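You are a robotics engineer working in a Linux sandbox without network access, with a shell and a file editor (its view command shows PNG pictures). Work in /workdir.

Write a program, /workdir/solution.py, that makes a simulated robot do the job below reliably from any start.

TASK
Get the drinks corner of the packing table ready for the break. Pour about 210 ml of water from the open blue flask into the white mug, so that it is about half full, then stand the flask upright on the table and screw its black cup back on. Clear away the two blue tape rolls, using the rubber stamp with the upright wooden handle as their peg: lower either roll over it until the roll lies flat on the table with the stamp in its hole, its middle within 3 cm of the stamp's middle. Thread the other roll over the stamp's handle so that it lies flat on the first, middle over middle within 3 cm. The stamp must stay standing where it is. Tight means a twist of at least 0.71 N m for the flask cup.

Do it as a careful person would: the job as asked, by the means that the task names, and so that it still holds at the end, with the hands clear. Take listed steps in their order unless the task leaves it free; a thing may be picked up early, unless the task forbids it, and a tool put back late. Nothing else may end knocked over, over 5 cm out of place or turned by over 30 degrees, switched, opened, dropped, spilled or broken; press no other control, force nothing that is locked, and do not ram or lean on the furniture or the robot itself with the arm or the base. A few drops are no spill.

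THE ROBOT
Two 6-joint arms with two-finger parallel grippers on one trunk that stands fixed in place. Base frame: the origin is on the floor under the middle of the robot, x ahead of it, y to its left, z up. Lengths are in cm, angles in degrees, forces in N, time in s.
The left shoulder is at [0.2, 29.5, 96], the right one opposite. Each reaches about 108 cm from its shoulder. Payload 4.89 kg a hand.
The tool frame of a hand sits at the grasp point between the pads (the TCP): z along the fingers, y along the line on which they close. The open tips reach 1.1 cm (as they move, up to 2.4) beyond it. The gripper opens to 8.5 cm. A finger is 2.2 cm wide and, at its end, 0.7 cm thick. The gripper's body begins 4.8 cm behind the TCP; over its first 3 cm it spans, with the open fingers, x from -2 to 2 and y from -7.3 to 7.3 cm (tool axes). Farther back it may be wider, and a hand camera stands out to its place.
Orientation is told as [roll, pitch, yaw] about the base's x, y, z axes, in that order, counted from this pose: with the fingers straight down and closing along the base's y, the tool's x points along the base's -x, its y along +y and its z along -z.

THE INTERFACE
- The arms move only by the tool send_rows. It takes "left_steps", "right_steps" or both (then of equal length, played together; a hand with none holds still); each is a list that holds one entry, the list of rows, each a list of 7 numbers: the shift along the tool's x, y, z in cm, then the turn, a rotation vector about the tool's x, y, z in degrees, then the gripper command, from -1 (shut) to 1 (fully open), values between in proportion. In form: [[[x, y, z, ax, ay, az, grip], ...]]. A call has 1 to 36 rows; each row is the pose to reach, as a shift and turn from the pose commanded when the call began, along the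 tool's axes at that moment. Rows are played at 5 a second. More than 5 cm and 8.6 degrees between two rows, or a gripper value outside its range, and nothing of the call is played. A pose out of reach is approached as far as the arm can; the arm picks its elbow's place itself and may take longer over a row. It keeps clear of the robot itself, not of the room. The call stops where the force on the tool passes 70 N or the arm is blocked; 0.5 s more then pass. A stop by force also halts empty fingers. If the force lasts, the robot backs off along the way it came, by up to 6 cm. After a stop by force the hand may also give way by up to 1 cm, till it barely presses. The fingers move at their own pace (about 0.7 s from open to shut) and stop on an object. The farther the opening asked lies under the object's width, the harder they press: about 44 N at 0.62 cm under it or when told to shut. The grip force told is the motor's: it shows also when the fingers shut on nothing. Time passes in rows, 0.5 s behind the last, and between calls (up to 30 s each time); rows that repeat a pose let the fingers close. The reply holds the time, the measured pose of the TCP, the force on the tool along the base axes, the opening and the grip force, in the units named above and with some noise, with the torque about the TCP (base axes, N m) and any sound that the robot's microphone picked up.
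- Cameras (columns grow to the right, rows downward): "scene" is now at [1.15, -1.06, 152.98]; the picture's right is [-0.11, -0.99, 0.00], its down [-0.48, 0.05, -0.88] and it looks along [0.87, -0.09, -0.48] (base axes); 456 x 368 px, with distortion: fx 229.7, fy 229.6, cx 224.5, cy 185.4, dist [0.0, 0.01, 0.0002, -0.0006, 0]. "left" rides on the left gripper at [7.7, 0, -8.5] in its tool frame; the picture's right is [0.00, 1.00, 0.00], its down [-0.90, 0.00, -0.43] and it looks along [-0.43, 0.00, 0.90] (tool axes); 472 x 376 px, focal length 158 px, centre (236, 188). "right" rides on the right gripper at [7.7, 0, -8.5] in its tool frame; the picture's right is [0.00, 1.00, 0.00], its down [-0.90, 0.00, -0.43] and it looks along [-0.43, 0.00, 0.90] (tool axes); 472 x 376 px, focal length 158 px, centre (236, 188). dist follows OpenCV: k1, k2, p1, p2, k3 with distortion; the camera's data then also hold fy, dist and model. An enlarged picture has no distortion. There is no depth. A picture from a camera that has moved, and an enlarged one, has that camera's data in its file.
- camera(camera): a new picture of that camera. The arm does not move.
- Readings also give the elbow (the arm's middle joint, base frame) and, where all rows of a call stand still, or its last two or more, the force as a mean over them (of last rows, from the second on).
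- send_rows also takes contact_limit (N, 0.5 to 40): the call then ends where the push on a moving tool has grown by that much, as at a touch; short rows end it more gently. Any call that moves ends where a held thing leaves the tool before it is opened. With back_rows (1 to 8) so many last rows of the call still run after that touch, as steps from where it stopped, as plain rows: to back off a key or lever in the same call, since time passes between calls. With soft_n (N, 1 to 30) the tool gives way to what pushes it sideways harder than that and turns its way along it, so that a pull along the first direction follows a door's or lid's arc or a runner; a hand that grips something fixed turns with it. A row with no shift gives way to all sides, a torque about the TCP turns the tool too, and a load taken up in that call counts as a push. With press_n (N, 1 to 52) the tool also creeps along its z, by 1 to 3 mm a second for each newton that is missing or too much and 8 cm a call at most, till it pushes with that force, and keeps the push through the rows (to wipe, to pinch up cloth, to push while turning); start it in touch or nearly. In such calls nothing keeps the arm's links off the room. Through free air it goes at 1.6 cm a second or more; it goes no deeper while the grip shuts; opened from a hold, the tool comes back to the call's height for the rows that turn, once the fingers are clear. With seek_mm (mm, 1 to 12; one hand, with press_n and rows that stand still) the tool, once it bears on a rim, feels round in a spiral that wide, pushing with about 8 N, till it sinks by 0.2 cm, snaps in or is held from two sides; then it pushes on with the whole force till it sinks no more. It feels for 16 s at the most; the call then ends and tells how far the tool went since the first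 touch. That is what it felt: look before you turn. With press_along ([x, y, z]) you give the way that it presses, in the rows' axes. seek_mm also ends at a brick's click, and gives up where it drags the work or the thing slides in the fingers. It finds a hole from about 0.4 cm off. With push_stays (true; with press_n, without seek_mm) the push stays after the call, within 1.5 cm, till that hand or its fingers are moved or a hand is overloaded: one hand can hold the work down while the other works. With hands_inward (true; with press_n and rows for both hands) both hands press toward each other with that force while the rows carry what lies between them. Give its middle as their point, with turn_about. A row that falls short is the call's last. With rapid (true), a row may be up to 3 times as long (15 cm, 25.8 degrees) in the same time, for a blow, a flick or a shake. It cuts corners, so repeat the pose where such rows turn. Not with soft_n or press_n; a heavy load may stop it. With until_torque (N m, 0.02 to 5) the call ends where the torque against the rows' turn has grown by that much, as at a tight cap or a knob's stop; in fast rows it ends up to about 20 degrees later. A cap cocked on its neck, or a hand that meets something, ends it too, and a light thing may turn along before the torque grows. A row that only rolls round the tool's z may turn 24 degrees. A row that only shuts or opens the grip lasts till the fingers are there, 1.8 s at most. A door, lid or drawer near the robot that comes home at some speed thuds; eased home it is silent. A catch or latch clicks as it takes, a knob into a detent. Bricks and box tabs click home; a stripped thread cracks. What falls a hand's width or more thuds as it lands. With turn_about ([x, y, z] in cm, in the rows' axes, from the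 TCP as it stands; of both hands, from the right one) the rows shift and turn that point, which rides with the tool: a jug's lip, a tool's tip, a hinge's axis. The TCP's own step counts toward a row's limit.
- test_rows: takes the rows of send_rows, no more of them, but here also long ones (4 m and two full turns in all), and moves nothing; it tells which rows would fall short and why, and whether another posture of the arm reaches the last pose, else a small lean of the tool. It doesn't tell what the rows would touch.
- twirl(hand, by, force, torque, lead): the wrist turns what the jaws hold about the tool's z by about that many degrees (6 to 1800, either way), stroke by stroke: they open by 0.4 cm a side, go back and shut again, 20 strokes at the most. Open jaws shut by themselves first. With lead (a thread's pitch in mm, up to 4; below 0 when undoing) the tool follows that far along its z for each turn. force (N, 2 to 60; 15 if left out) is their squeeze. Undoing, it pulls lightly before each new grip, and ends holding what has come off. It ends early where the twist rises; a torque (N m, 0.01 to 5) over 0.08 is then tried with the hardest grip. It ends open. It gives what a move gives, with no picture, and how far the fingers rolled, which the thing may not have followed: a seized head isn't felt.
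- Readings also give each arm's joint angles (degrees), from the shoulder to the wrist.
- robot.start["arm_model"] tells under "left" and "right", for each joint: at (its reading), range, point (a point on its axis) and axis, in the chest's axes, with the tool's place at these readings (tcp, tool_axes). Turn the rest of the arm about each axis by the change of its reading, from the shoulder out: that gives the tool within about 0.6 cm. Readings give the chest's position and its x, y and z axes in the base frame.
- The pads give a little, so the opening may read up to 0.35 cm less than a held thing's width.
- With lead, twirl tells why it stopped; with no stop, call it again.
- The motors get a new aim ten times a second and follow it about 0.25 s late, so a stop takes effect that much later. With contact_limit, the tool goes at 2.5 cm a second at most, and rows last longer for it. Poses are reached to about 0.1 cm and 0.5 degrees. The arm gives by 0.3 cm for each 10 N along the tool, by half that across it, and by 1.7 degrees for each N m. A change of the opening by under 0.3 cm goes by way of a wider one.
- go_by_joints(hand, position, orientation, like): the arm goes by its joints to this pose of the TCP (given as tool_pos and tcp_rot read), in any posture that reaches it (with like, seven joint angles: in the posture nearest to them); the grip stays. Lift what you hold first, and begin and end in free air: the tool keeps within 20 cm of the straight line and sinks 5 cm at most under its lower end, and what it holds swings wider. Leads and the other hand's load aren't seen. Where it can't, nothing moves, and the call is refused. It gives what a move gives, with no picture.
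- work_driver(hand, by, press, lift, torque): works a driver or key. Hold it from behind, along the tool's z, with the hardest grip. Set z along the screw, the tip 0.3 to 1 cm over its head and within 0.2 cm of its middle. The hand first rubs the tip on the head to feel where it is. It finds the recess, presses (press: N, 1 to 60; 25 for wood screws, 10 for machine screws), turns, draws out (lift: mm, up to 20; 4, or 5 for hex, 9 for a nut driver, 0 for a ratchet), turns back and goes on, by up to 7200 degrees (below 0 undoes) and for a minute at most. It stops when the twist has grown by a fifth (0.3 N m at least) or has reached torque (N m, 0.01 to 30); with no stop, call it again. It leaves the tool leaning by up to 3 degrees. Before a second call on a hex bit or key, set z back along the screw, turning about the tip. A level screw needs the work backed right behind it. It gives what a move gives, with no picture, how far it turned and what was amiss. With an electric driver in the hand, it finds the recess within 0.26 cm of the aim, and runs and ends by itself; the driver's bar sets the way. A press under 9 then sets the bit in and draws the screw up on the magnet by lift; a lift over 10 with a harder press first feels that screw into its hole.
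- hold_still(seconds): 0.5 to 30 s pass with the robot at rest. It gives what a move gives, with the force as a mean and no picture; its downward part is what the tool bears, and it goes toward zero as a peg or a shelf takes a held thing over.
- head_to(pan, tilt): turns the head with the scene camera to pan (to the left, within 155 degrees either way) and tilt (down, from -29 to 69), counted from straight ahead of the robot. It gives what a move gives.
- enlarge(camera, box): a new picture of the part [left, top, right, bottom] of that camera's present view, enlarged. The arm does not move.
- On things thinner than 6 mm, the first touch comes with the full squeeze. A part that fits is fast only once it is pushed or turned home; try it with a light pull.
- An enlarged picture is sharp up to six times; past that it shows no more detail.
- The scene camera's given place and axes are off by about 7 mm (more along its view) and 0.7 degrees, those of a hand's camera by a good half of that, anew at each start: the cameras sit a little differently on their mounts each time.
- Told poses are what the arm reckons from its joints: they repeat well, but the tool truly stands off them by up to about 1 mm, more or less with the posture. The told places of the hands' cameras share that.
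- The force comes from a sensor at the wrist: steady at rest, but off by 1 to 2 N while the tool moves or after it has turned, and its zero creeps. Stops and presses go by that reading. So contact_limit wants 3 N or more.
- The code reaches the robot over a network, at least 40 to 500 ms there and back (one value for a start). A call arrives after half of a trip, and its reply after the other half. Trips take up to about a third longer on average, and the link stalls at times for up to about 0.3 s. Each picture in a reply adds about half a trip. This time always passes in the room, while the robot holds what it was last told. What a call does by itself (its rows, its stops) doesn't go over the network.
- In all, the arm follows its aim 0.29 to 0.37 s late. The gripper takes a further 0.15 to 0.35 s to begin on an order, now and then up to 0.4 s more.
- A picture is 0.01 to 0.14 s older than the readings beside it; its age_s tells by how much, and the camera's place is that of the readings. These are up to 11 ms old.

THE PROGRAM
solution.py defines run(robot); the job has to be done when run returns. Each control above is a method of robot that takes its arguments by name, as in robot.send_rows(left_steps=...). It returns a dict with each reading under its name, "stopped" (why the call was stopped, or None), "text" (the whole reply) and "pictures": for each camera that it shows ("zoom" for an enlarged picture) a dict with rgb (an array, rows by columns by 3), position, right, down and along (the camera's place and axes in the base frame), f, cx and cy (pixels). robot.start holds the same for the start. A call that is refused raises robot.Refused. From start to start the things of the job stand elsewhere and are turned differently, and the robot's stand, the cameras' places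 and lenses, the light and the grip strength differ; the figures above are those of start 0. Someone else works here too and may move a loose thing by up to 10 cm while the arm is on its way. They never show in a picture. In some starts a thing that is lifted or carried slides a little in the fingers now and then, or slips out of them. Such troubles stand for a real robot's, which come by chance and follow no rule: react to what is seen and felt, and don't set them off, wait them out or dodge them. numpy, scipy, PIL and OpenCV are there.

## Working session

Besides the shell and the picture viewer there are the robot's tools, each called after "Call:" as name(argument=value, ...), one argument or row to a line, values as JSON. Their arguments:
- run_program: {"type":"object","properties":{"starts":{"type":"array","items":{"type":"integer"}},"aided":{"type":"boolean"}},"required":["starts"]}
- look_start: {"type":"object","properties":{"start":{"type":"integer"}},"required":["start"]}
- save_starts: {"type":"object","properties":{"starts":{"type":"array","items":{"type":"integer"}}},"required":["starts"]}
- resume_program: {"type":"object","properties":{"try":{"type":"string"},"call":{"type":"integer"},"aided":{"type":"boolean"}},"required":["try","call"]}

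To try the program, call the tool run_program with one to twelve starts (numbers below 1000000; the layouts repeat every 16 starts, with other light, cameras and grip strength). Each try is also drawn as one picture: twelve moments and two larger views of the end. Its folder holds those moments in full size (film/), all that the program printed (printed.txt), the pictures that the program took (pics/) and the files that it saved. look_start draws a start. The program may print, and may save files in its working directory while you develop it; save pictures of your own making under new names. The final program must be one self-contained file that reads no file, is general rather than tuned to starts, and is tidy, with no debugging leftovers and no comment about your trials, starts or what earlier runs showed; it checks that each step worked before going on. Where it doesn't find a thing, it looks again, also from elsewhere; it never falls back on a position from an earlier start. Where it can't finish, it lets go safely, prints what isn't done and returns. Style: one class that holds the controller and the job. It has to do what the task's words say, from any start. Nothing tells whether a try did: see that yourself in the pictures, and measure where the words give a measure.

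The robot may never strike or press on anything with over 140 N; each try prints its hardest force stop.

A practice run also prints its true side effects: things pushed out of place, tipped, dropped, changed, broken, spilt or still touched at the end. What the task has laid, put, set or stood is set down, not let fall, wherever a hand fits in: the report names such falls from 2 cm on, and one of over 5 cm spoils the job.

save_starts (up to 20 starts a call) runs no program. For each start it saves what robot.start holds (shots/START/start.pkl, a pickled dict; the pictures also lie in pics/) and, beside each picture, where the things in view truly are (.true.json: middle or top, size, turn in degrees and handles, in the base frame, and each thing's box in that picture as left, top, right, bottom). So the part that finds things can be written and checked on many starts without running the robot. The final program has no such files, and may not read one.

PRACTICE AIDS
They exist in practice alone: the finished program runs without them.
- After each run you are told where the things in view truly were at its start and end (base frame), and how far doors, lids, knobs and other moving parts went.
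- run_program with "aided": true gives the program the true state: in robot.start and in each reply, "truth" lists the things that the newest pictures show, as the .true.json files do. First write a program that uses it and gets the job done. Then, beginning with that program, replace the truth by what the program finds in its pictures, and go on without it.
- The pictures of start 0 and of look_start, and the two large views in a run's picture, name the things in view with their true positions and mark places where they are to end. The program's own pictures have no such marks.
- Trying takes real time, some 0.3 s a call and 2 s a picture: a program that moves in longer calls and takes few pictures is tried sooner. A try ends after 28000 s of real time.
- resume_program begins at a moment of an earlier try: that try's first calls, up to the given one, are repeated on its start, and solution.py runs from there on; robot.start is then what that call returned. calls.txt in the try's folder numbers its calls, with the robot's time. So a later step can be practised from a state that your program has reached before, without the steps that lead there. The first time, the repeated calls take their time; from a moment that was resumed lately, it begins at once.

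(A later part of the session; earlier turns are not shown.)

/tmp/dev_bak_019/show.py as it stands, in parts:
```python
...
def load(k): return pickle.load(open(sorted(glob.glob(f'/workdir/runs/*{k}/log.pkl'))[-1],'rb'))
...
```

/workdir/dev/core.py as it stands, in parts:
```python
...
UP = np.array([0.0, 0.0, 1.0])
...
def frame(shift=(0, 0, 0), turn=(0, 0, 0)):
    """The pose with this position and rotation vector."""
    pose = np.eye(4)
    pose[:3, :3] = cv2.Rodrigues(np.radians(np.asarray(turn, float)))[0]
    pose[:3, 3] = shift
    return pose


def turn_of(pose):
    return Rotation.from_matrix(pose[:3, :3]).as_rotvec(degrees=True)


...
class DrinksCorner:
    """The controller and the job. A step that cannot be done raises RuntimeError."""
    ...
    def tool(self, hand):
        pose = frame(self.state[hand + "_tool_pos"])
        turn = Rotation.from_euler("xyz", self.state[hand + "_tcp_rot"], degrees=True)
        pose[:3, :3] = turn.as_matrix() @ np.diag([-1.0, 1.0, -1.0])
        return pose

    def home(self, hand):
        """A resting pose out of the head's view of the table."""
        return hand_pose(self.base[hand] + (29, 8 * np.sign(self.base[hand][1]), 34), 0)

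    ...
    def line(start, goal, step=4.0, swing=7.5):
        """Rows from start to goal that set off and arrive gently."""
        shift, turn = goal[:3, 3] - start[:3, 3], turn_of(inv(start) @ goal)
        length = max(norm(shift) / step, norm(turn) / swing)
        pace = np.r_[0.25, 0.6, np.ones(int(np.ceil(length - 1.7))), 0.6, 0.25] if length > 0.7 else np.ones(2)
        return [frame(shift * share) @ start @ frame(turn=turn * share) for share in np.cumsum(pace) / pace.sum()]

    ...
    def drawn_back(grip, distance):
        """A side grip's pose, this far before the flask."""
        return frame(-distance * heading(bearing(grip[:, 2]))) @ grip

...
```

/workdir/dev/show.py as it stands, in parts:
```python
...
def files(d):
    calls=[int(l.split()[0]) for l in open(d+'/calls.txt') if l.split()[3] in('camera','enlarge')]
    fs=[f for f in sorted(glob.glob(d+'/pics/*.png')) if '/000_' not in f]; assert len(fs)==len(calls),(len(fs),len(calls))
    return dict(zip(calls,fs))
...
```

View /tmp/m.png

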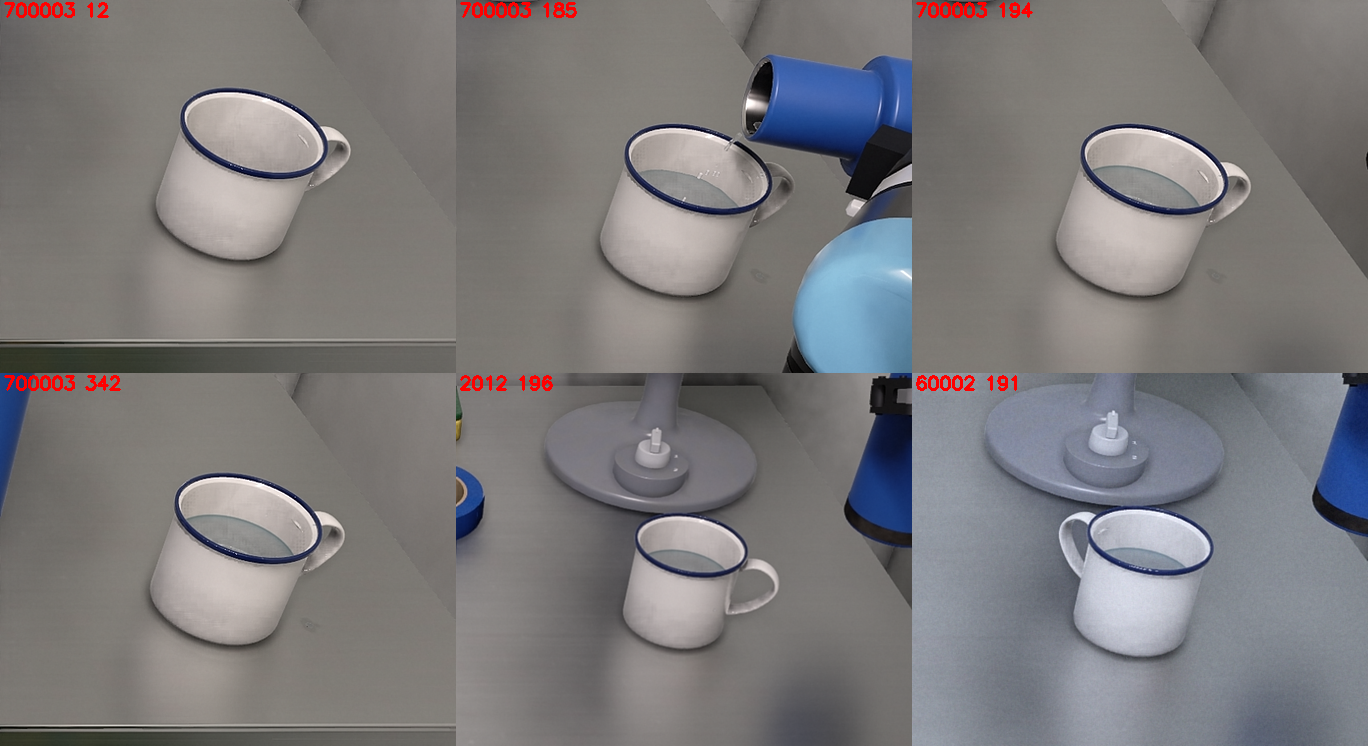

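```bash
cd /workdir; cat > dev/drops.py <<'EOF'
import sys,glob,json,cv2,numpy as np
sys.path.insert(0,'/workdir/dev'); from show import files
T=json.load(open('/workdir/dev/truth.json')); out=[]
for d in sorted(glob.glob(f'/workdir/runs/{sys.argv[1]}*')):
    s=int(d.split('start')[1]); t=T[str(s%16)]; F=files(d); J={n:json.load(open(f[:-3]+'json')) for n,f in F.items()}
    def px(j,p): v=np.array(p)-j['position']; z=v@j['along']; return np.array([v@j['right']/z*j['f']+j['cx'],v@j['down']/z*j['f']+j['cy']])
    M=[n for n in F if 'zoom' in F[n] and J[n]['position'][0]<10 and J[n]['f']>1000 and np.linalg.norm(px(J[n],(*t['mug'],95))-(228,184))<50]
    R=[n for n in M if 110<n<240 and 'scene' in F.get(n-1,'')]
    n=next((a for a,b in zip(R,R[1:]) if a>160 and 'right' not in F.get(a+1,'')),R[-1])
    im=cv2.imread(F[n])[100:340,110:410]; im=np.clip((im-np.median(im))*1.8+130,0,255).astype(np.uint8); cv2.putText(im,f'{s} {n}',(3,16),0,.6,(0,0,255),2); out.append(im)
cv2.imwrite('/tmp/m.png',np.vstack([np.hstack(out[i:i+6]) for i in range(0,len(out),6)]))
EOF
python3 dev/drops.py '02[23]'
```

```text
(no output)
```

View /tmp/m.png

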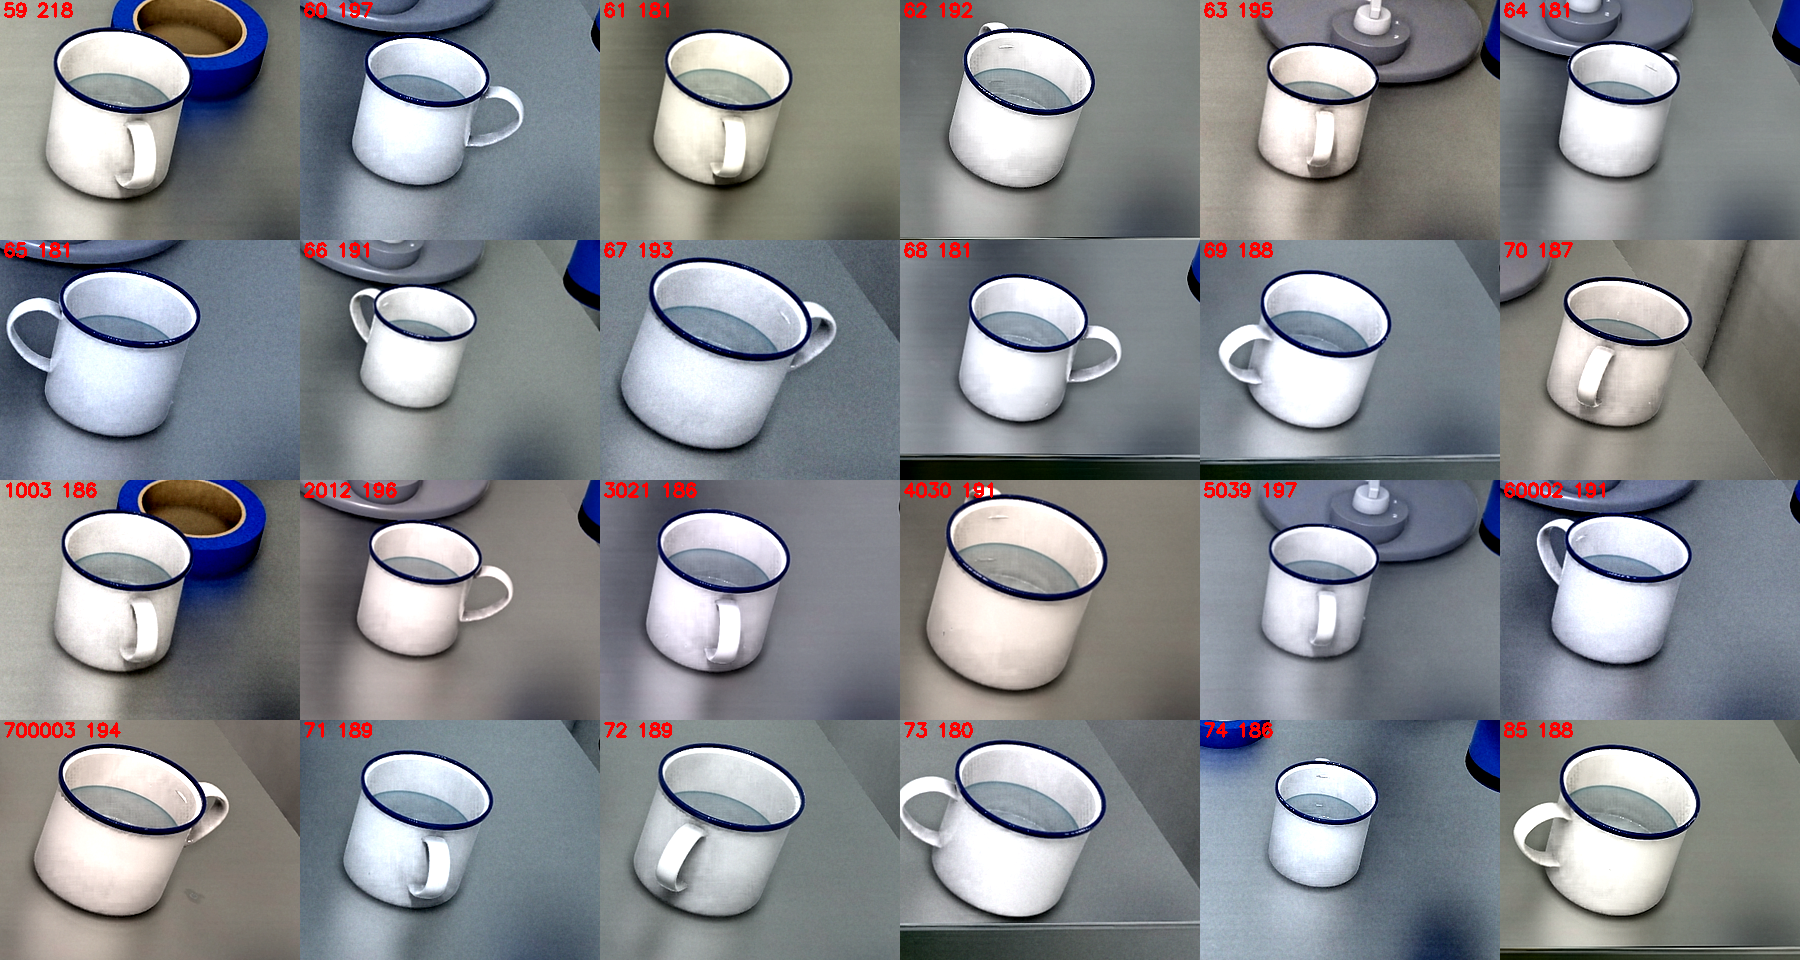

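```bash
cd /workdir; cat > /tmp/v.py <<'EOF'
import sys,glob,json,cv2,numpy as np
sys.path.insert(0,'/workdir/dev'); from show import files
T=json.load(open('/workdir/dev/truth.json')); out=[]
s=700003
d=f'/workdir/runs/023_start{s}'; t=T[str(s%16)]; F=files(d); J={n:json.load(open(f[:-3]+'json')) for n,f in F.items()}
def px(j,p): v=np.array(p)-j['position']; z=v@j['along']; return np.array([v@j['right']/z*j['f']+j['cx'],v@j['down']/z*j['f']+j['cy']])
M=[n for n in F if 'zoom' in F[n] and J[n]['position'][0]<10 and J[n]['f']>1000 and np.linalg.norm(px(J[n],(*t['mug'],95))-(228,184))<50]
R=[n for n in M if 110<n<192 and 'scene' in F.get(n-1,'')][-10:]
for n in R:
    im=cv2.imread(F[n])[40:320,130:420]; im=np.clip((im-np.median(im))*1.5+130,0,255).astype(np.uint8); cv2.putText(im,f'{n}',(3,16),0,.6,(0,0,255),2); out.append(im)
cv2.imwrite('/tmp/m.png',np.vstack([np.hstack(out[:5]),np.hstack(out[5:])]))
EOF
python3 /tmp/v.py
```

```text
(no output)
```

View /tmp/m.png

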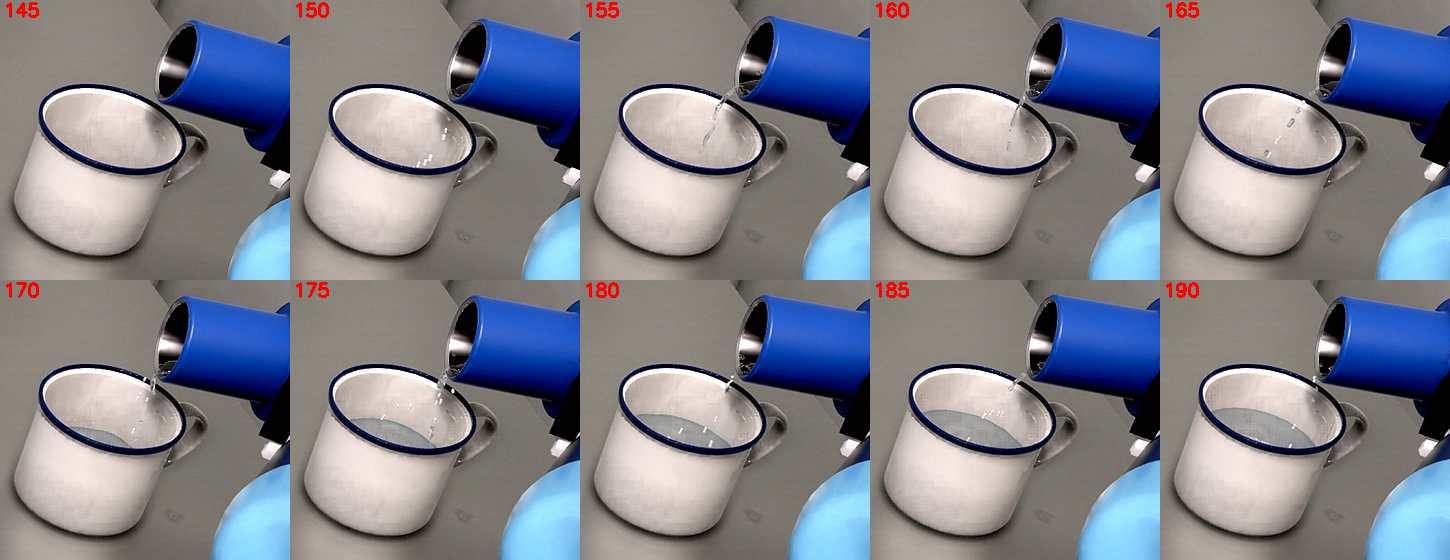

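Call:
run_program(
  starts=[160000,320001,480004,640006,800005,912345,123456,234567,345678,456789,567890,678901],
)

```text
start 160000: the program ran to its end; ended at 490 s after 362 calls; force stops 0; side effects: none; picture: runs/024_start160000/film.png
truly, at the start (base frame, cm): vacuum flask middle [65.2, 5.0, 102.6], turned -88.0 degrees; enamel mug middle [83.1, -28.6, 94.0], turned -52.0 degrees; packing table top top [87.8, 48.0, 90.0], turned -90.0 degrees; masking tape middle [77.8, 31.8, 91.2], turned -110.0 degrees; masking tape middle [91.2, -5.9, 91.2], turned -98.0 degrees
truly, at the end (base frame, cm): vacuum flask middle [67.6, -13.8, 102.6], turned -108.0 degrees; enamel mug middle [83.1, -28.6, 94.0], turned -52.0 degrees; packing table top top [87.8, 48.0, 90.0], turned -90.0 degrees; masking tape middle [66.1, 29.0, 91.2], turned -177.0 degrees; masking tape middle [66.1, 29.1, 93.7], turned -66.0 degrees
truly, parts that move: sandal strap turns from 0 (shut) to 125 (open) degrees: -0 at the start, -0 to -0 on the way, -0 at the end; sandal strap turns from 0 (shut) to 125 (open) degrees: -0 at the start, -0 to -0 on the way, -0 at the end; spray bottle trigger turns from 0 (shut) to 20 (open) degrees: -0 at the start, -0 to -0 on the way, -0 at the end; desk fan vanes turns from 0 (shut) to 180 (open) degrees: 0 at the start, 0 to 0 on the way, 0 at the end; desk fan speed dial turns from 0 (shut) to 120 (open) degrees: 0 at the start, 0 to 0 on the way, 0 at the end; sandal strap turns from 0 (shut) to 125 (open) degrees: -0 at the start, -0 to -0 on the way, -0 at the end
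Done: about 223 ml are in the mug, the cup is on the flask with 1.09 N m, and both rolls lie round the stamp.

start 320001: the program ran to its end; ended at 497 s after 389 calls; force stops 0; side effects: none; picture: runs/024_start320001/film.png
truly, at the start (base frame, cm): vacuum flask middle [61.0, -14.9, 102.6], turned 174.0 degrees; enamel mug middle [79.3, -30.3, 94.0], turned 74.0 degrees; packing table top top [87.8, 43.0, 90.0], turned -90.0 degrees; masking tape middle [87.8, 16.3, 91.2], turned -119.0 degrees; masking tape middle [89.3, -7.4, 91.2], turned -173.0 degrees; flask cup middle [63.0, 10.0, 93.3], turned 180.0 degrees
truly, at the end (base frame, cm): vacuum flask middle [60.4, -21.5, 102.6], turned 155.0 degrees; enamel mug middle [79.3, -30.3, 94.0], turned 74.0 degrees; packing table top top [87.8, 43.0, 90.0], turned -90.0 degrees; masking tape middle [70.9, 8.6, 91.2], turned -124.0 degrees; masking tape middle [70.8, 8.6, 93.7], turned 171.0 degrees; flask cup middle [60.4, -21.5, 113.2], turned -133.0 degrees
truly, parts that move: sandal strap turns from 0 (shut) to 125 (open) degrees: -0 at the start, -0 to -0 on the way, -0 at the end; sandal strap turns from 0 (shut) to 125 (open) degrees: -0 at the start, -0 to -0 on the way, -0 at the end; spray bottle trigger turns from 0 (shut) to 20 (open) degrees: -0 at the start, -0 to -0 on the way, -0 at the end; desk fan vanes turns from 0 (shut) to 180 (open) degrees: 0 at the start, 0 to 0 on the way, 0 at the end; desk fan speed dial turns from 0 (shut) to 120 (open) degrees: 0 at the start, 0 to 0 on the way, 0 at the end; sandal strap turns from 0 (shut) to 125 (open) degrees: -0 at the start, -0 to -0 on the way, -0 at the end
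While trying to lay the second roll on the first: the roll is no longer where it was.
Done: about 209 ml are in the mug, the cup is on the flask with 1.25 N m, and both rolls lie round the stamp.

start 480004: the program ran to its end; ended at 525 s after 374 calls; force stops 0; side effects: none; picture: runs/024_start480004/film.png
truly, at the start (base frame, cm): vacuum flask middle [68.5, -10.0, 102.6], turned -116.0 degrees; enamel mug middle [65.3, -25.5, 94.0], turned -105.0 degrees; packing table top top [92.8, 43.0, 90.0], turned -90.0 degrees; masking tape middle [87.9, 12.2, 91.2], turned 120.0 degrees; masking tape middle [93.2, -5.5, 91.2], turned 169.0 degrees
truly, at the end (base frame, cm): vacuum flask middle [64.9, -40.0, 102.6], turned -123.0 degrees; enamel mug middle [65.3, -25.5, 94.0], turned -105.0 degrees; packing table top top [92.8, 43.0, 90.0], turned -90.0 degrees; masking tape middle [75.1, 19.1, 91.2], turned 133.0 degrees; masking tape middle [75.1, 19.0, 93.7], turned -179.0 degrees; flask cup middle [64.9, -40.0, 113.2], turned 133.0 degrees
truly, parts that move: sandal strap turns from 0 (shut) to 125 (open) degrees: -0 at the start, -0 to -0 on the way, -0 at the end; sandal strap turns from 0 (shut) to 125 (open) degrees: -0 at the start, -0 to -0 on the way, -0 at the end; desk fan vanes turns from 0 (shut) to 180 (open) degrees: 0 at the start, 0 to 0 on the way, 0 at the end; desk fan speed dial turns from 0 (shut) to 120 (open) degrees: 0 at the start, 0 to 0 on the way, 0 at the end; sandal strap turns from 0 (shut) to 125 (open) degrees: -0 at the start, -0 to -0 on the way, -0 at the end; spray bottle trigger turns from 0 (shut) to 20 (open) degrees: -0 at the start, -0 to -0 on the way, -0 at the end
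Done: about 216 ml are in the mug, the cup is on the flask with 0.93 N m, and both rolls lie round the stamp.

start 640006: the program ran to its end; ended at 425 s after 365 calls; force stops 0; side effects: none; picture: runs/024_start640006/film.png
truly, at the start (base frame, cm): vacuum flask middle [75.2, 23.6, 102.6], turned -4.0 degrees; enamel mug middle [82.3, -42.0, 94.0], turned 144.0 degrees; packing table top top [87.8, 43.0, 90.0], turned -90.0 degrees; masking tape middle [77.2, 7.6, 91.2], turned -93.0 degrees; masking tape middle [84.1, -10.4, 91.2], turned 72.0 degrees
truly, at the end (base frame, cm): vacuum flask middle [67.7, -28.8, 102.6], turned -26.0 degrees; enamel mug middle [82.3, -42.0, 94.0], turned 144.0 degrees; packing table top top [87.8, 43.0, 90.0], turned -90.0 degrees; masking tape middle [86.2, 17.9, 91.2], turned -66.0 degrees; masking tape middle [86.3, 18.4, 93.7], turned 106.0 degrees; flask cup middle [67.7, -28.8, 113.2], turned 150.0 degrees
truly, parts that move: sandal strap turns from 0 (shut) to 125 (open) degrees: -0 at the start, -0 to -0 on the way, -0 at the end; sandal strap turns from 0 (shut) to 125 (open) degrees: -0 at the start, -0 to -0 on the way, -0 at the end; spray bottle trigger turns from 0 (shut) to 20 (open) degrees: -0 at the start, -0 to -0 on the way, -0 at the end; desk fan vanes turns from 0 (shut) to 180 (open) degrees: 0 at the start, 0 to 0 on the way, 0 at the end; desk fan speed dial turns from 0 (shut) to 120 (open) degrees: 0 at the start, 0 to 0 on the way, 0 at the end; sandal strap turns from 0 (shut) to 125 (open) degrees: -0 at the start, -0 to -0 on the way, -0 at the end
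Done: about 212 ml are in the mug, the cup is on the flask with 1.05 N m, and both rolls lie round the stamp.

start 800005: the program ran to its end; ended at 229 s after 239 calls; force stops 0; side effects: none; picture: runs/024_start800005/film.png
truly, at the start (base frame, cm): vacuum flask middle [67.9, 0.3, 102.6], turned -177.0 degrees; enamel mug middle [59.7, -27.2, 94.0], turned 102.0 degrees; masking tape middle [84.5, 15.7, 91.2], turned 14.0 degrees; masking tape middle [83.5, -0.3, 91.2], turned 176.0 degrees; flask cup middle [63.0, 15.0, 93.3], turned 180.0 degrees
truly, at the end (base frame, cm): vacuum flask middle [74.4, -20.9, 102.6], turned 130.0 degrees; enamel mug middle [59.7, -27.2, 94.0], turned 102.0 degrees; packing table top top [87.8, 48.0, 90.0], turned -90.0 degrees; masking tape middle [84.5, 15.7, 91.2], turned 14.0 degrees; masking tape middle [83.5, -0.3, 91.2], turned 176.0 degrees; desk fan speed dial middle [100.1, -28.4, 94.7], turned to 0.0 degrees (shut 0.0, open 120.0); flask cup middle [63.0, 15.0, 93.3], turned 180.0 degrees; desk fan vanes middle [102.8, -29.1, 116.5], turned to 0.0 degrees (shut 0.0, open 180.0); desk fan middle [106.9, -30.2, 109.9], turned -105.0 degrees
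truly, parts that move: sandal strap turns from 0 (shut) to 125 (open) degrees: -0 at the start, -0 to -0 on the way, -0 at the end; spray bottle trigger turns from 0 (shut) to 20 (open) degrees: -0 at the start, -0 to -0 on the way, -0 at the end; sandal strap turns from 0 (shut) to 125 (open) degrees: -0 at the start, -0 to -0 on the way, -0 at the end; desk fan vanes turns from 0 (shut) to 180 (open) degrees: 0 at the start, 0 to 0 on the way, 0 at the end; desk fan speed dial turns from 0 (shut) to 120 (open) degrees: 0 at the start, 0 to 0 on the way, 0 at the end
While trying to stand the flask on the table: the right arm did not get through (it fell short).
While trying to stand the flask on the table: the right arm did not get through (it fell short).
While trying to stand the flask on the table: the right arm did not get through (it fell short).
While trying to stand the flask on the table: the right arm did not get through (it fell short).
While trying to stand the flask on the table: the right arm did not get through (it fell short).
While trying to stand the flask on the table: the right arm did not get through (it fell short).
While trying to stand the flask on the table: the right arm did not get through (it fell short).
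While trying to stand the flask on the table: the right arm did not get through (it fell short).
While trying to stand the flask on the table: the right arm did not get through (it fell short).
While trying to stand the flask on the table: the right arm did not get through (it fell short).
While trying to stand the flask on the table: the right arm did not get through (it fell short).
While trying to stand the flask on the table: the right arm did not get through (it fell short).
While trying to clear the hands: the right arm did not get through (it fell short).
While trying to clear the hands: the right arm did not get through (it fell short).
While trying to let go: the right arm did not get through (it fell short).
Not done: stand the flask on the table; screw the cup on; lay the first roll round the stamp; lay the second roll on the first.

start 912345: the program ran to its end; ended at 510 s after 391 calls; force stops 0; side effects: none; picture: runs/024_start912345/film.png
truly, at the start (base frame, cm): vacuum flask middle [78.9, 7.3, 102.6], turned 82.0 degrees; enamel mug middle [58.1, -37.5, 94.0], turned 77.0 degrees; packing table top top [87.8, 43.0, 90.0], turned -90.0 degrees; masking tape middle [85.2, 28.4, 91.2], turned 144.0 degrees; masking tape middle [90.1, -7.0, 91.2], turned 78.0 degrees
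truly, at the end (base frame, cm): vacuum flask middle [77.4, -31.9, 102.6], turned -47.0 degrees; enamel mug middle [58.1, -37.5, 94.0], turned 77.0 degrees; packing table top top [87.8, 43.0, 90.0], turned -90.0 degrees; masking tape middle [76.7, 15.9, 91.2], turned -132.0 degrees; masking tape middle [76.6, 16.5, 93.7], turned 64.0 degrees
truly, parts that move: sandal strap turns from 0 (shut) to 125 (open) degrees: -0 at the start, -0 to -0 on the way, -0 at the end; sandal strap turns from 0 (shut) to 125 (open) degrees: -0 at the start, -0 to -0 on the way, -0 at the end; spray bottle trigger turns from 0 (shut) to 20 (open) degrees: -0 at the start, -0 to -0 on the way, -0 at the end; desk fan vanes turns from 0 (shut) to 180 (open) degrees: 0 at the start, 0 to 0 on the way, 0 at the end; desk fan speed dial turns from 0 (shut) to 120 (open) degrees: 0 at the start, 0 to 0 on the way, 0 at the end; sandal strap turns from 0 (shut) to 125 (open) degrees: -0 at the start, -0 to -0 on the way, -0 at the end
While trying to lay the first roll round the stamp: the roll is no longer where it was.
Done: about 209 ml are in the mug, the cup is on the flask with 1.06 N m, and both rolls lie round the stamp.

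start 123456: the program ran to its end; ended at 447 s after 361 calls; force stops 0; side effects: none; picture: runs/024_start123456/film.png
truly, at the start (base frame, cm): vacuum flask middle [65.2, 5.0, 102.6], turned -88.0 degrees; enamel mug middle [83.1, -28.6, 94.0], turned -52.0 degrees; packing table top top [87.8, 48.0, 90.0], turned -90.0 degrees; masking tape middle [77.8, 31.8, 91.2], turned -110.0 degrees; masking tape middle [91.2, -5.9, 91.2], turned -98.0 degrees
truly, at the end (base frame, cm): vacuum flask middle [67.8, -13.9, 102.6], turned -109.0 degrees; enamel mug middle [83.1, -28.6, 94.0], turned -52.0 degrees; packing table top top [87.8, 48.0, 90.0], turned -90.0 degrees; masking tape middle [65.9, 29.0, 91.2], turned -173.0 degrees; masking tape middle [66.1, 29.1, 93.7], turned -66.0 degrees
truly, parts that move: sandal strap turns from 0 (shut) to 125 (open) degrees: -0 at the start, -0 to -0 on the way, -0 at the end; sandal strap turns from 0 (shut) to 125 (open) degrees: -0 at the start, -0 to -0 on the way, -0 at the end; spray bottle trigger turns from 0 (shut) to 20 (open) degrees: -0 at the start, -0 to -0 on the way, -0 at the end; desk fan vanes turns from 0 (shut) to 180 (open) degrees: 0 at the start, 0 to 0 on the way, 0 at the end; desk fan speed dial turns from 0 (shut) to 120 (open) degrees: 0 at the start, 0 to 0 on the way, 0 at the end; sandal strap turns from 0 (shut) to 125 (open) degrees: -0 at the start, -0 to -0 on the way, -0 at the end
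Done: about 212 ml are in the mug, the cup is on the flask with 1.09 N m, and both rolls lie round the stamp.

start 234567: the program ran to its end; ended at 480 s after 370 calls; force stops 0; side effects: none; picture: runs/024_start234567/film.png
truly, at the start (base frame, cm): vacuum flask middle [62.3, -10.4, 102.6], turned 156.0 degrees; enamel mug middle [69.9, -36.5, 94.0], turned 172.0 degrees; packing table top top [87.8, 38.0, 90.0], turned -90.0 degrees; masking tape middle [83.0, 8.7, 91.2], turned -170.0 degrees; masking tape middle [77.8, -14.8, 91.2], turned 70.0 degrees; flask cup middle [63.0, 5.0, 93.3], turned -180.0 degrees
truly, at the end (base frame, cm): vacuum flask middle [61.1, -25.0, 102.6], turned 133.0 degrees; enamel mug middle [69.9, -36.5, 94.0], turned 172.0 degrees; packing table top top [87.8, 38.0, 90.0], turned -90.0 degrees; masking tape middle [88.5, 18.8, 91.2], turned -146.0 degrees; masking tape middle [88.4, 18.9, 93.7], turned 110.0 degrees; flask cup middle [61.1, -25.0, 113.2], turned 167.0 degrees
truly, parts that move: sandal strap turns from 0 (shut) to 125 (open) degrees: -0 at the start, -0 to -0 on the way, -0 at the end; sandal strap turns from 0 (shut) to 125 (open) degrees: -0 at the start, -0 to -0 on the way, -0 at the end; sandal strap turns from 0 (shut) to 125 (open) degrees: -0 at the start, -0 to -0 on the way, -0 at the end; desk fan vanes turns from 0 (shut) to 180 (open) degrees: 0 at the start, 0 to 0 on the way, 0 at the end; desk fan speed dial turns from 0 (shut) to 120 (open) degrees: 0 at the start, 0 to 0 on the way, 0 at the end; spray bottle trigger turns from 0 (shut) to 20 (open) degrees: -0 at the start, -0 to -0 on the way, -0 at the end
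Done: about 219 ml are in the mug, the cup is on the flask with 1.04 N m, and both rolls lie round the stamp.

start 345678: the program ran to its end; ended at 473 s after 413 calls; force stops 0; side effects: none; picture: runs/024_start345678/film.png
truly, at the start (base frame, cm): vacuum flask middle [67.7, -2.4, 102.6], turned 28.0 degrees; enamel mug middle [63.4, -29.8, 94.0], turned 4.0 degrees; packing table top top [87.8, 43.0, 90.0], turned -90.0 degrees; masking tape middle [84.5, 11.4, 91.2], turned -8.0 degrees; masking tape middle [82.6, -7.2, 91.2], turned -28.0 degrees; flask cup middle [63.0, 10.0, 93.3], turned 180.0 degrees
truly, at the end (base frame, cm): vacuum flask middle [77.9, -32.9, 102.6], turned 55.0 degrees; enamel mug middle [63.4, -29.8, 94.0], turned 4.0 degrees; packing table top top [87.8, 43.0, 90.0], turned -90.0 degrees; masking tape middle [81.6, 32.7, 91.2], turned 42.0 degrees; masking tape middle [81.6, 32.9, 93.7], turned 8.0 degrees
truly, parts that move: sandal strap turns from 0 (shut) to 125 (open) degrees: -0 at the start, -0 to -0 on the way, -0 at the end; sandal strap turns from 0 (shut) to 125 (open) degrees: -0 at the start, -0 to -0 on the way, -0 at the end; spray bottle trigger turns from 0 (shut) to 20 (open) degrees: -0 at the start, -0 to -0 on the way, -0 at the end; desk fan vanes turns from 0 (shut) to 180 (open) degrees: 0 at the start, 0 to 0 on the way, 0 at the end; desk fan speed dial turns from 0 (shut) to 120 (open) degrees: 0 at the start, 0 to 0 on the way, 0 at the end; sandal strap turns from 0 (shut) to 125 (open) degrees: -0 at the start, -0 to -0 on the way, -0 at the end
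While trying to pour the water: the flask has slipped.
Done: about 212 ml are in the mug, the cup is on the flask with 1.09 N m, and both rolls lie round the stamp.

start 456789: the program ran to its end; ended at 463 s after 377 calls; force stops 0; side effects: none; picture: runs/024_start456789/film.png
truly, at the start (base frame, cm): vacuum flask middle [67.9, 0.3, 102.6], turned -177.0 degrees; enamel mug middle [59.7, -27.2, 94.0], turned 102.0 degrees; packing table top top [87.8, 48.0, 90.0], turned -90.0 degrees; masking tape middle [84.5, 15.7, 91.2], turned 14.0 degrees; masking tape middle [83.5, -0.3, 91.2], turned 176.0 degrees; flask cup middle [63.0, 15.0, 93.3], turned 180.0 degrees
truly, at the end (base frame, cm): vacuum flask middle [78.2, -31.4, 102.6], turned -136.0 degrees; enamel mug middle [59.7, -27.2, 94.0], turned 102.0 degrees; packing table top top [87.8, 48.0, 90.0], turned -90.0 degrees; masking tape middle [60.6, 35.7, 91.2], turned 82.0 degrees; masking tape middle [60.7, 35.9, 93.7], turned -154.0 degrees
truly, parts that move: sandal strap turns from 0 (shut) to 125 (open) degrees: -0 at the start, -0 to -0 on the way, -0 at the end; sandal strap turns from 0 (shut) to 125 (open) degrees: -0 at the start, -0 to -0 on the way, -0 at the end; spray bottle trigger turns from 0 (shut) to 20 (open) degrees: -0 at the start, -0 to -0 on the way, -0 at the end; desk fan vanes turns from 0 (shut) to 180 (open) degrees: 0 at the start, 0 to 0 on the way, 0 at the end; desk fan speed dial turns from 0 (shut) to 120 (open) degrees: 0 at the start, 0 to 0 on the way, 0 at the end; sandal strap turns from 0 (shut) to 125 (open) degrees: -0 at the start, -0 to -0 on the way, -0 at the end
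While trying to stand the flask on the table: the right arm did not get through (stopped in row 11 (right hand): the arm was blocked (forearm on something outside); the commanded pose is now the measured one).
Done: about 214 ml are in the mug, the cup is on the flask with 1.09 N m, and both rolls lie round the stamp.

start 567890: the program ran to its end; ended at 548 s after 405 calls; force stops 0; side effects: none; picture: runs/024_start567890/film.png
truly, at the start (base frame, cm): vacuum flask middle [79.2, -18.8, 102.6], turned -73.0 degrees; enamel mug middle [85.1, -34.3, 94.0], turned 37.0 degrees; packing table top top [92.8, 38.0, 90.0], turned -90.0 degrees; masking tape middle [89.3, 6.3, 91.2], turned 91.0 degrees; masking tape middle [95.5, -13.2, 91.2], turned -75.0 degrees
truly, at the end (base frame, cm): vacuum flask middle [65.6, -26.3, 102.6], turned -76.0 degrees; enamel mug middle [85.1, -34.3, 94.0], turned 37.0 degrees; packing table top top [92.8, 38.0, 90.0], turned -90.0 degrees; masking tape middle [67.8, 24.5, 91.2], turned 77.0 degrees; masking tape middle [67.9, 24.0, 93.7], turned -34.0 degrees; flask cup middle [65.6, -26.3, 113.2], turned -175.0 degrees
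truly, parts that move: sandal strap turns from 0 (shut) to 125 (open) degrees: -0 at the start, -0 to -0 on the way, -0 at the end; sandal strap turns from 0 (shut) to 125 (open) degrees: -0 at the start, -0 to -0 on the way, -0 at the end; desk fan vanes turns from 0 (shut) to 180 (open) degrees: 0 at the start, 0 to 0 on the way, 0 at the end; desk fan speed dial turns from 0 (shut) to 120 (open) degrees: 0 at the start, 0 to 0 on the way, 0 at the end; sandal strap turns from 0 (shut) to 125 (open) degrees: -0 at the start, -0 to -0 on the way, -0 at the end; spray bottle trigger turns from 0 (shut) to 20 (open) degrees: -0 at the start, -0 to -0 on the way, -0 at the end
While trying to screw the cup on: the right arm did not get through (stopped in row 11 (right hand): the held thing left the tool; the commanded pose is now the measured one).
Done: about 210 ml are in the mug, the cup is on the flask with 1.21 N m, and both rolls lie round the stamp.

start 678901: the program ran to its end; ended at 577 s after 376 calls; force stops 0; side effects: none; picture: runs/024_start678901/film.png
truly, at the start (base frame, cm): vacuum flask middle [67.9, 0.3, 102.6], turned -177.0 degrees; enamel mug middle [59.7, -27.1, 94.0], turned 102.0 degrees; packing table top top [87.8, 48.0, 90.0], turned -90.0 degrees; masking tape middle [84.5, 15.7, 91.2], turned 14.0 degrees; masking tape middle [83.5, -0.3, 91.2], turned 176.0 degrees
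truly, at the end (base frame, cm): vacuum flask middle [78.1, -31.8, 102.6], turned -149.0 degrees; enamel mug middle [59.7, -27.1, 94.0], turned 102.0 degrees; packing table top top [87.8, 48.0, 90.0], turned -90.0 degrees; masking tape middle [60.7, 35.8, 91.2], turned 81.0 degrees; masking tape middle [60.6, 35.8, 93.7], turned -154.0 degrees
truly, parts that move: sandal strap turns from 0 (shut) to 125 (open) degrees: -0 at the start, -0 to -0 on the way, -0 at the end; sandal strap turns from 0 (shut) to 125 (open) degrees: -0 at the start, -0 to -0 on the way, -0 at the end; spray bottle trigger turns from 0 (shut) to 20 (open) degrees: -0 at the start, -0 to -0 on the way, -0 at the end; desk fan vanes turns from 0 (shut) to 180 (open) degrees: 0 at the start, 0 to 0 on the way, 0 at the end; desk fan speed dial turns from 0 (shut) to 120 (open) degrees: 0 at the start, 0 to 0 on the way, 0 at the end; sandal strap turns from 0 (shut) to 125 (open) degrees: -0 at the start, -0 to -0 on the way, -0 at the end
Done: about 220 ml are in the mug, the cup is on the flask with 1.03 N m, and both rolls lie round the stamp.
```

View /workdir/runs/024_start800005/film.png

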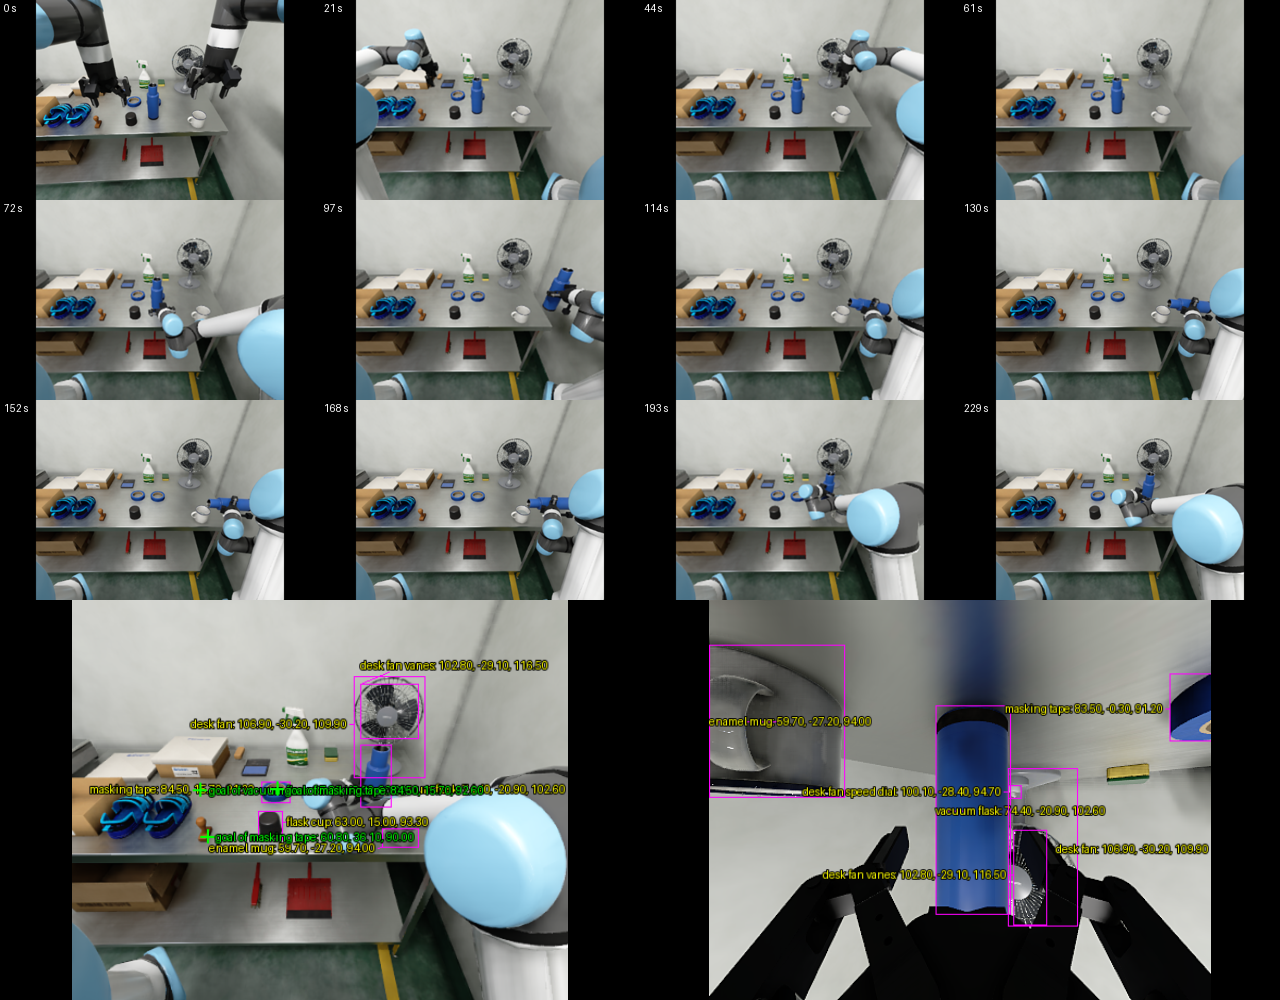

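```bash
cd /workdir; cp solution.py dev/v2_solution.py; for s in 800005 456789; do awk '$1>175 && $1<240 {printf "%s:%s:%s ", $1,$2,substr($4,1,4)}' runs/024_start$s/calls.txt | sed 's/[0-9]*:[0-9.]*:enla/e/g'; echo; awk 'NF>4' runs/024_start$s/calls.txt; echo; done; ls runs/024_start456789/film
```

```text
e 177:157.8:came 178:159.1:send 179:162.7:hold 180:162.8:came e 182:163.2:came 183:164.5:send 184:168.2:hold 185:168.3:came e 187:168.7:came 188:170.0:send 189:173.6:hold 190:173.7:came e 192:174.1:came 193:180.4:send 194:180.5:came e 196:181.9:hold 197:182.1:came e e e e e 203:188.2:send 204:188.3:came 205:189.6:send 206:193.4:send 207:194.8:send 208:196.6:send 209:198.6:send 210:198.7:came e 212:200.2:send 213:201.3:hold 214:202.4:send 215:203.5:hold 216:204.5:send 217:205.6:hold 218:206.6:send 219:207.7:hold 220:208.8:send 221:209.9:hold 222:210.9:send 223:212.0:hold 224:213.0:send 225:214.1:hold 226:215.1:send 227:216.3:hold 228:217.3:send 229:218.4:hold 230:219.4:send 231:220.6:hold 232:221.6:send 233:222.7:hold 234:223.7:send 235:224.8:hold 236:225.9:send 237:227.0:hold 238:228.0:send 239:229.0:send 

176:165.4:send 177:169.0:hold 178:169.2:came e 180:169.7:came 181:171.0:send 182:174.6:hold 183:174.8:came e 185:175.3:came 186:176.6:send 187:180.2:hold 188:180.3:came e 190:180.9:came 191:187.2:send 192:187.4:came e 194:188.8:hold 195:189.0:came e e e e e 201:194.2:send 202:195.3:hold 203:195.4:came e e e e e 209:200.3:send 210:200.5:came 211:204.4:send 212:205.8:send 213:207.8:send 214:210.4:send 215:210.6:came e 217:214.5:send 218:214.7:came e e e e e e 225:217.3:hold 226:217.5:came e e e e e e 233:224.0:send 234:224.2:came e 236:227.4:send 237:227.5:came e 239:230.3:send 

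00_0s.png
01_34s.png
02_64s.png
03_92s.png
04_118s.png
05_147s.png
06_180s.png
07_217s.png
08_305s.png
09_362s.png
10_418s.png
11_463s.png
```

```bash
cd /workdir; cat > solution.py <<'EOF'
import sys,pickle; sys.path.insert(0,'/workdir/dev')
from core import *
def run(robot):
    st=robot.hold_still(seconds=.5); print(st['text'])
    robot.start.update(st); robot.start.setdefault('arm_model',pickle.load(open('/workdir/shots/0/start.pkl','rb'))['arm_model'])
    c=DrinksCorner(robot); t=c.tool('right')
    for name,g in dict(back=c.drawn_back(t,3),fwd=c.drawn_back(t,-3),up=frame(4*UP)@t,yawL=frame(t[:3,3])@frame(turn=8*UP)@frame(-t[:3,3])@t,home=c.home('right')).items():
        steps=inv(t)@np.array(c.line(t,g)); r=robot.test_rows(right_steps=[[np.r_[s[:3,3],turn_of(s),1].tolist() for s in steps]]); print(name,r['text'][:400],[k for k in r if k!='text'])
    robot.camera(camera='scene')
EOF
python3 -c "
import pickle; m=pickle.load(open('shots/0/start.pkl','rb'))['arm_model']['right']; print(m)"
```

```text
{'at': [14.26, -6.69, 0.0, 78.27, 71.65, 89.99, 14.27], 'range': [[-170.0, 170.0], [-95.0, 112.0], [0.0, 0.0], [2.0, 164.0], [-66.0, 273.0], [-170.0, 170.0], [-175.0, 175.0]], 'point': [[6.0, -42.0, 0.0], [2.6, -28.63, 0.0], [2.6, -28.63, 0.0], [1.03, -42.54, 42.21], [37.07, -33.38, 54.6], [33.94, -21.07, 54.6], [43.65, -18.61, 44.61]], 'axis': [[0.0, 0.0, 1.0], [-0.2463, 0.9692, 0.0], [0.0, 0.0, 0.0], [-0.2463, 0.9692, 0.0], [0.2463, -0.9692, 0.0], [-0.9692, -0.2463, -0.0013], [0.0012, 0.0005, -1.0]], 'slides': [False, False, False, False, False, False, False], 'tcp': [43.67, -18.6, 30.41], 'tool_axes': [[-1.0, 0.0002, -0.0012], [0.0002, 1.0, 0.0005], [0.0012, 0.0005, -1.0]]}
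```

Call:
resume_program(
  try="024_start800005",
  call=211,
)

```text
start 800005: the program ran to its end; ended at 201 s after 7 calls; force stops 0; side effects: none; picture: runs/025_start800005/film.png
truly, at the start (base frame, cm): vacuum flask middle [67.9, 0.3, 102.6], turned -177.0 degrees; enamel mug middle [59.7, -27.2, 94.0], turned 102.0 degrees; masking tape middle [84.5, 15.7, 91.2], turned 14.0 degrees; masking tape middle [83.5, -0.3, 91.2], turned 176.0 degrees; flask cup middle [63.0, 15.0, 93.3], turned 180.0 degrees
truly, at the end (base frame, cm): vacuum flask middle [74.4, -20.9, 102.6], turned 130.0 degrees; enamel mug middle [59.7, -27.2, 94.0], turned 102.0 degrees; packing table top top [87.8, 48.0, 90.0], turned -90.0 degrees; masking tape middle [84.5, 15.7, 91.2], turned 14.0 degrees; masking tape middle [83.5, -0.3, 91.2], turned 176.0 degrees; desk fan speed dial middle [100.1, -28.4, 94.7], turned to 0.0 degrees (shut 0.0, open 120.0); flask cup middle [63.0, 15.0, 93.3], turned 180.0 degrees; desk fan vanes middle [102.8, -29.1, 116.5], turned to 0.0 degrees (shut 0.0, open 180.0); desk fan middle [106.9, -30.2, 109.9], turned -105.0 degrees; spray bottle middle [107.4, 8.0, 103.5], turned -100.0 degrees
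truly, parts that move: sandal strap turns from 0 (shut) to 125 (open) degrees: -0 at the start, -0 to -0 on the way, -0 at the end; sandal strap turns from 0 (shut) to 125 (open) degrees: -0 at the start, -0 to -0 on the way, -0 at the end; desk fan vanes turns from 0 (shut) to 180 (open) degrees: 0 at the start, 0 to 0 on the way, 0 at the end; desk fan speed dial turns from 0 (shut) to 120 (open) degrees: 0 at the start, 0 to 0 on the way, 0 at the end
time: 200.1
left_tool_pos: [34.89, 49.89, 130.24]
left_tcp_rot: [0.2, 0.0, 0.0]
left_force: [-0.1, 0.1, 0.5]
left_mean force: [-0.13, 0.24, 0.32]
left_torque: [-0.03, -0.02, -0.02]
left_opening: 8.52
left_gripper_force: 0.1
left_joint angles: [-41.7, -23.9, 0.0, 84.0, 60.2, 90.1, -41.7]
left_elbow: [-6.4, 30.01, 134.9]
right_tool_pos: [70.22, -16.89, 101.55]
right_tcp_rot: [0.4, -62.0, -43.2]
right_force: [0.5, -0.9, -0.4]
right_mean force: [0.4, -0.37, -0.5]
right_torque: [0.04, -0.02, 0.05]
right_opening: 8.52
right_gripper_force: 0.0
right_joint angles: [26.9, 31.8, 0.0, 97.3, 162.2, 145.9, 52.0]
right_elbow: [25.7, -31.2, 132.1]
chest position: [0.01, -0.02, 96.0]
chest axes: [[1.0, 0.0, 0.0], [0.0, 1.0, 0.0], [0.0, 0.0, 1.0]]
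head pan, tilt: [-0.1, 38.0]
back right hand would fall short: row 1, 2, 3, 4 (row 1: the arm would meet the robot's body; short by 0.4 cm and 0.0 degrees; no clear posture reaches the last pose from here; it does with the tool turned by [4.0, 11.0, -9.0] degrees about the base axes) ['stopped', 'right hand would fall short', 'pictures']
fwd every row is in reach ['stopped', 'every row is in reach', 'pictures']
up right hand would fall short: row 2, 3, 4 (row 2: the arm would meet the robot's body; short by 1.4 cm and 0.0 degrees; no clear posture reaches the last pose from here; it does with the tool turned by [4.0, 11.0, -9.0] degrees about the base axes) ['stopped', 'right hand would fall short', 'pictures']
yawL every row is in reach ['stopped', 'every row is in reach', 'pictures']
home every row is in reach ['stopped', 'every row is in reach', 'pictures']
```

Call:
resume_program(
  try="024_start456789",
  call=201,
)

```text
start 456789: the program ran to its end; ended at 196 s after 7 calls; force stops 0; side effects: flask is still touched; picture: runs/026_start456789/film.png
truly, at the start (base frame, cm): vacuum flask middle [67.9, 0.3, 102.6], turned -177.0 degrees; enamel mug middle [59.7, -27.2, 94.0], turned 102.0 degrees; packing table top top [87.8, 48.0, 90.0], turned -90.0 degrees; masking tape middle [84.5, 15.7, 91.2], turned 14.0 degrees; masking tape middle [83.5, -0.3, 91.2], turned 176.0 degrees; flask cup middle [63.0, 15.0, 93.3], turned 180.0 degrees
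truly, at the end (base frame, cm): vacuum flask middle [67.7, -41.3, 105.8], turned -133.0 degrees; enamel mug middle [59.7, -27.2, 94.0], turned 102.0 degrees; packing table top top [87.8, 48.0, 90.0], turned -90.0 degrees; masking tape middle [84.5, 15.7, 91.2], turned 14.0 degrees; masking tape middle [83.5, -0.3, 91.2], turned 176.0 degrees; desk fan speed dial middle [100.1, -28.4, 94.7], turned to 0.0 degrees (shut 0.0, open 120.0); desk fan vanes middle [102.8, -29.1, 116.5], turned to 0.0 degrees (shut 0.0, open 180.0); desk fan middle [106.9, -30.2, 109.9], turned -105.0 degrees
truly, parts that move: sandal strap turns from 0 (shut) to 125 (open) degrees: -0 at the start, -0 to -0 on the way, -0 at the end; sandal strap turns from 0 (shut) to 125 (open) degrees: -0 at the start, -0 to -0 on the way, -0 at the end; desk fan vanes turns from 0 (shut) to 180 (open) degrees: 0 at the start, 0 to 0 on the way, 0 at the end; desk fan speed dial turns from 0 (shut) to 120 (open) degrees: 0 at the start, 0 to 0 on the way, 0 at the end
time: 195.3
left_tool_pos: [34.89, 49.97, 129.92]
left_tcp_rot: [0.0, -0.2, 0.3]
left_force: [0.2, -0.5, 0.4]
left_mean force: [-0.07, -0.21, 0.38]
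left_torque: [0.05, -0.01, -0.01]
left_opening: 8.51
left_gripper_force: 0.0
left_joint angles: [-42.0, -24.2, 0.0, 84.6, 60.6, 89.9, -41.7]
left_elbow: [-6.51, 29.8, 134.79]
right_tool_pos: [67.67, -41.34, 104.71]
right_tcp_rot: [-0.3, -63.6, 54.1]
right_force: [-1.0, -0.7, -6.3]
right_mean force: [-1.09, -0.53, -6.4]
right_torque: [0.23, -0.2, -0.04]
right_opening: 7.36
right_gripper_force: 41.1
right_joint angles: [-34.1, 11.1, 0.0, 114.8, 130.1, 26.4, -85.4]
right_elbow: [13.2, -46.0, 137.7]
the right forearm leant on something, up to 13 N
chest position: [0.03, 0.02, 95.99]
chest axes: [[1.0, 0.0, -0.0001], [0.0, 1.0, -0.0003], [0.0001, 0.0003, 1.0]]
head pan, tilt: [0.0, 38.1]
stops so far: 1
back every row is in reach ['stopped', 'every row is in reach', 'pictures']
fwd every row is in reach ['stopped', 'every row is in reach', 'pictures']
up every row is in reach ['stopped', 'every row is in reach', 'pictures']
yawL every row is in reach ['stopped', 'every row is in reach', 'pictures']
home every row is in reach ['stopped', 'every row is in reach', 'pictures']
```

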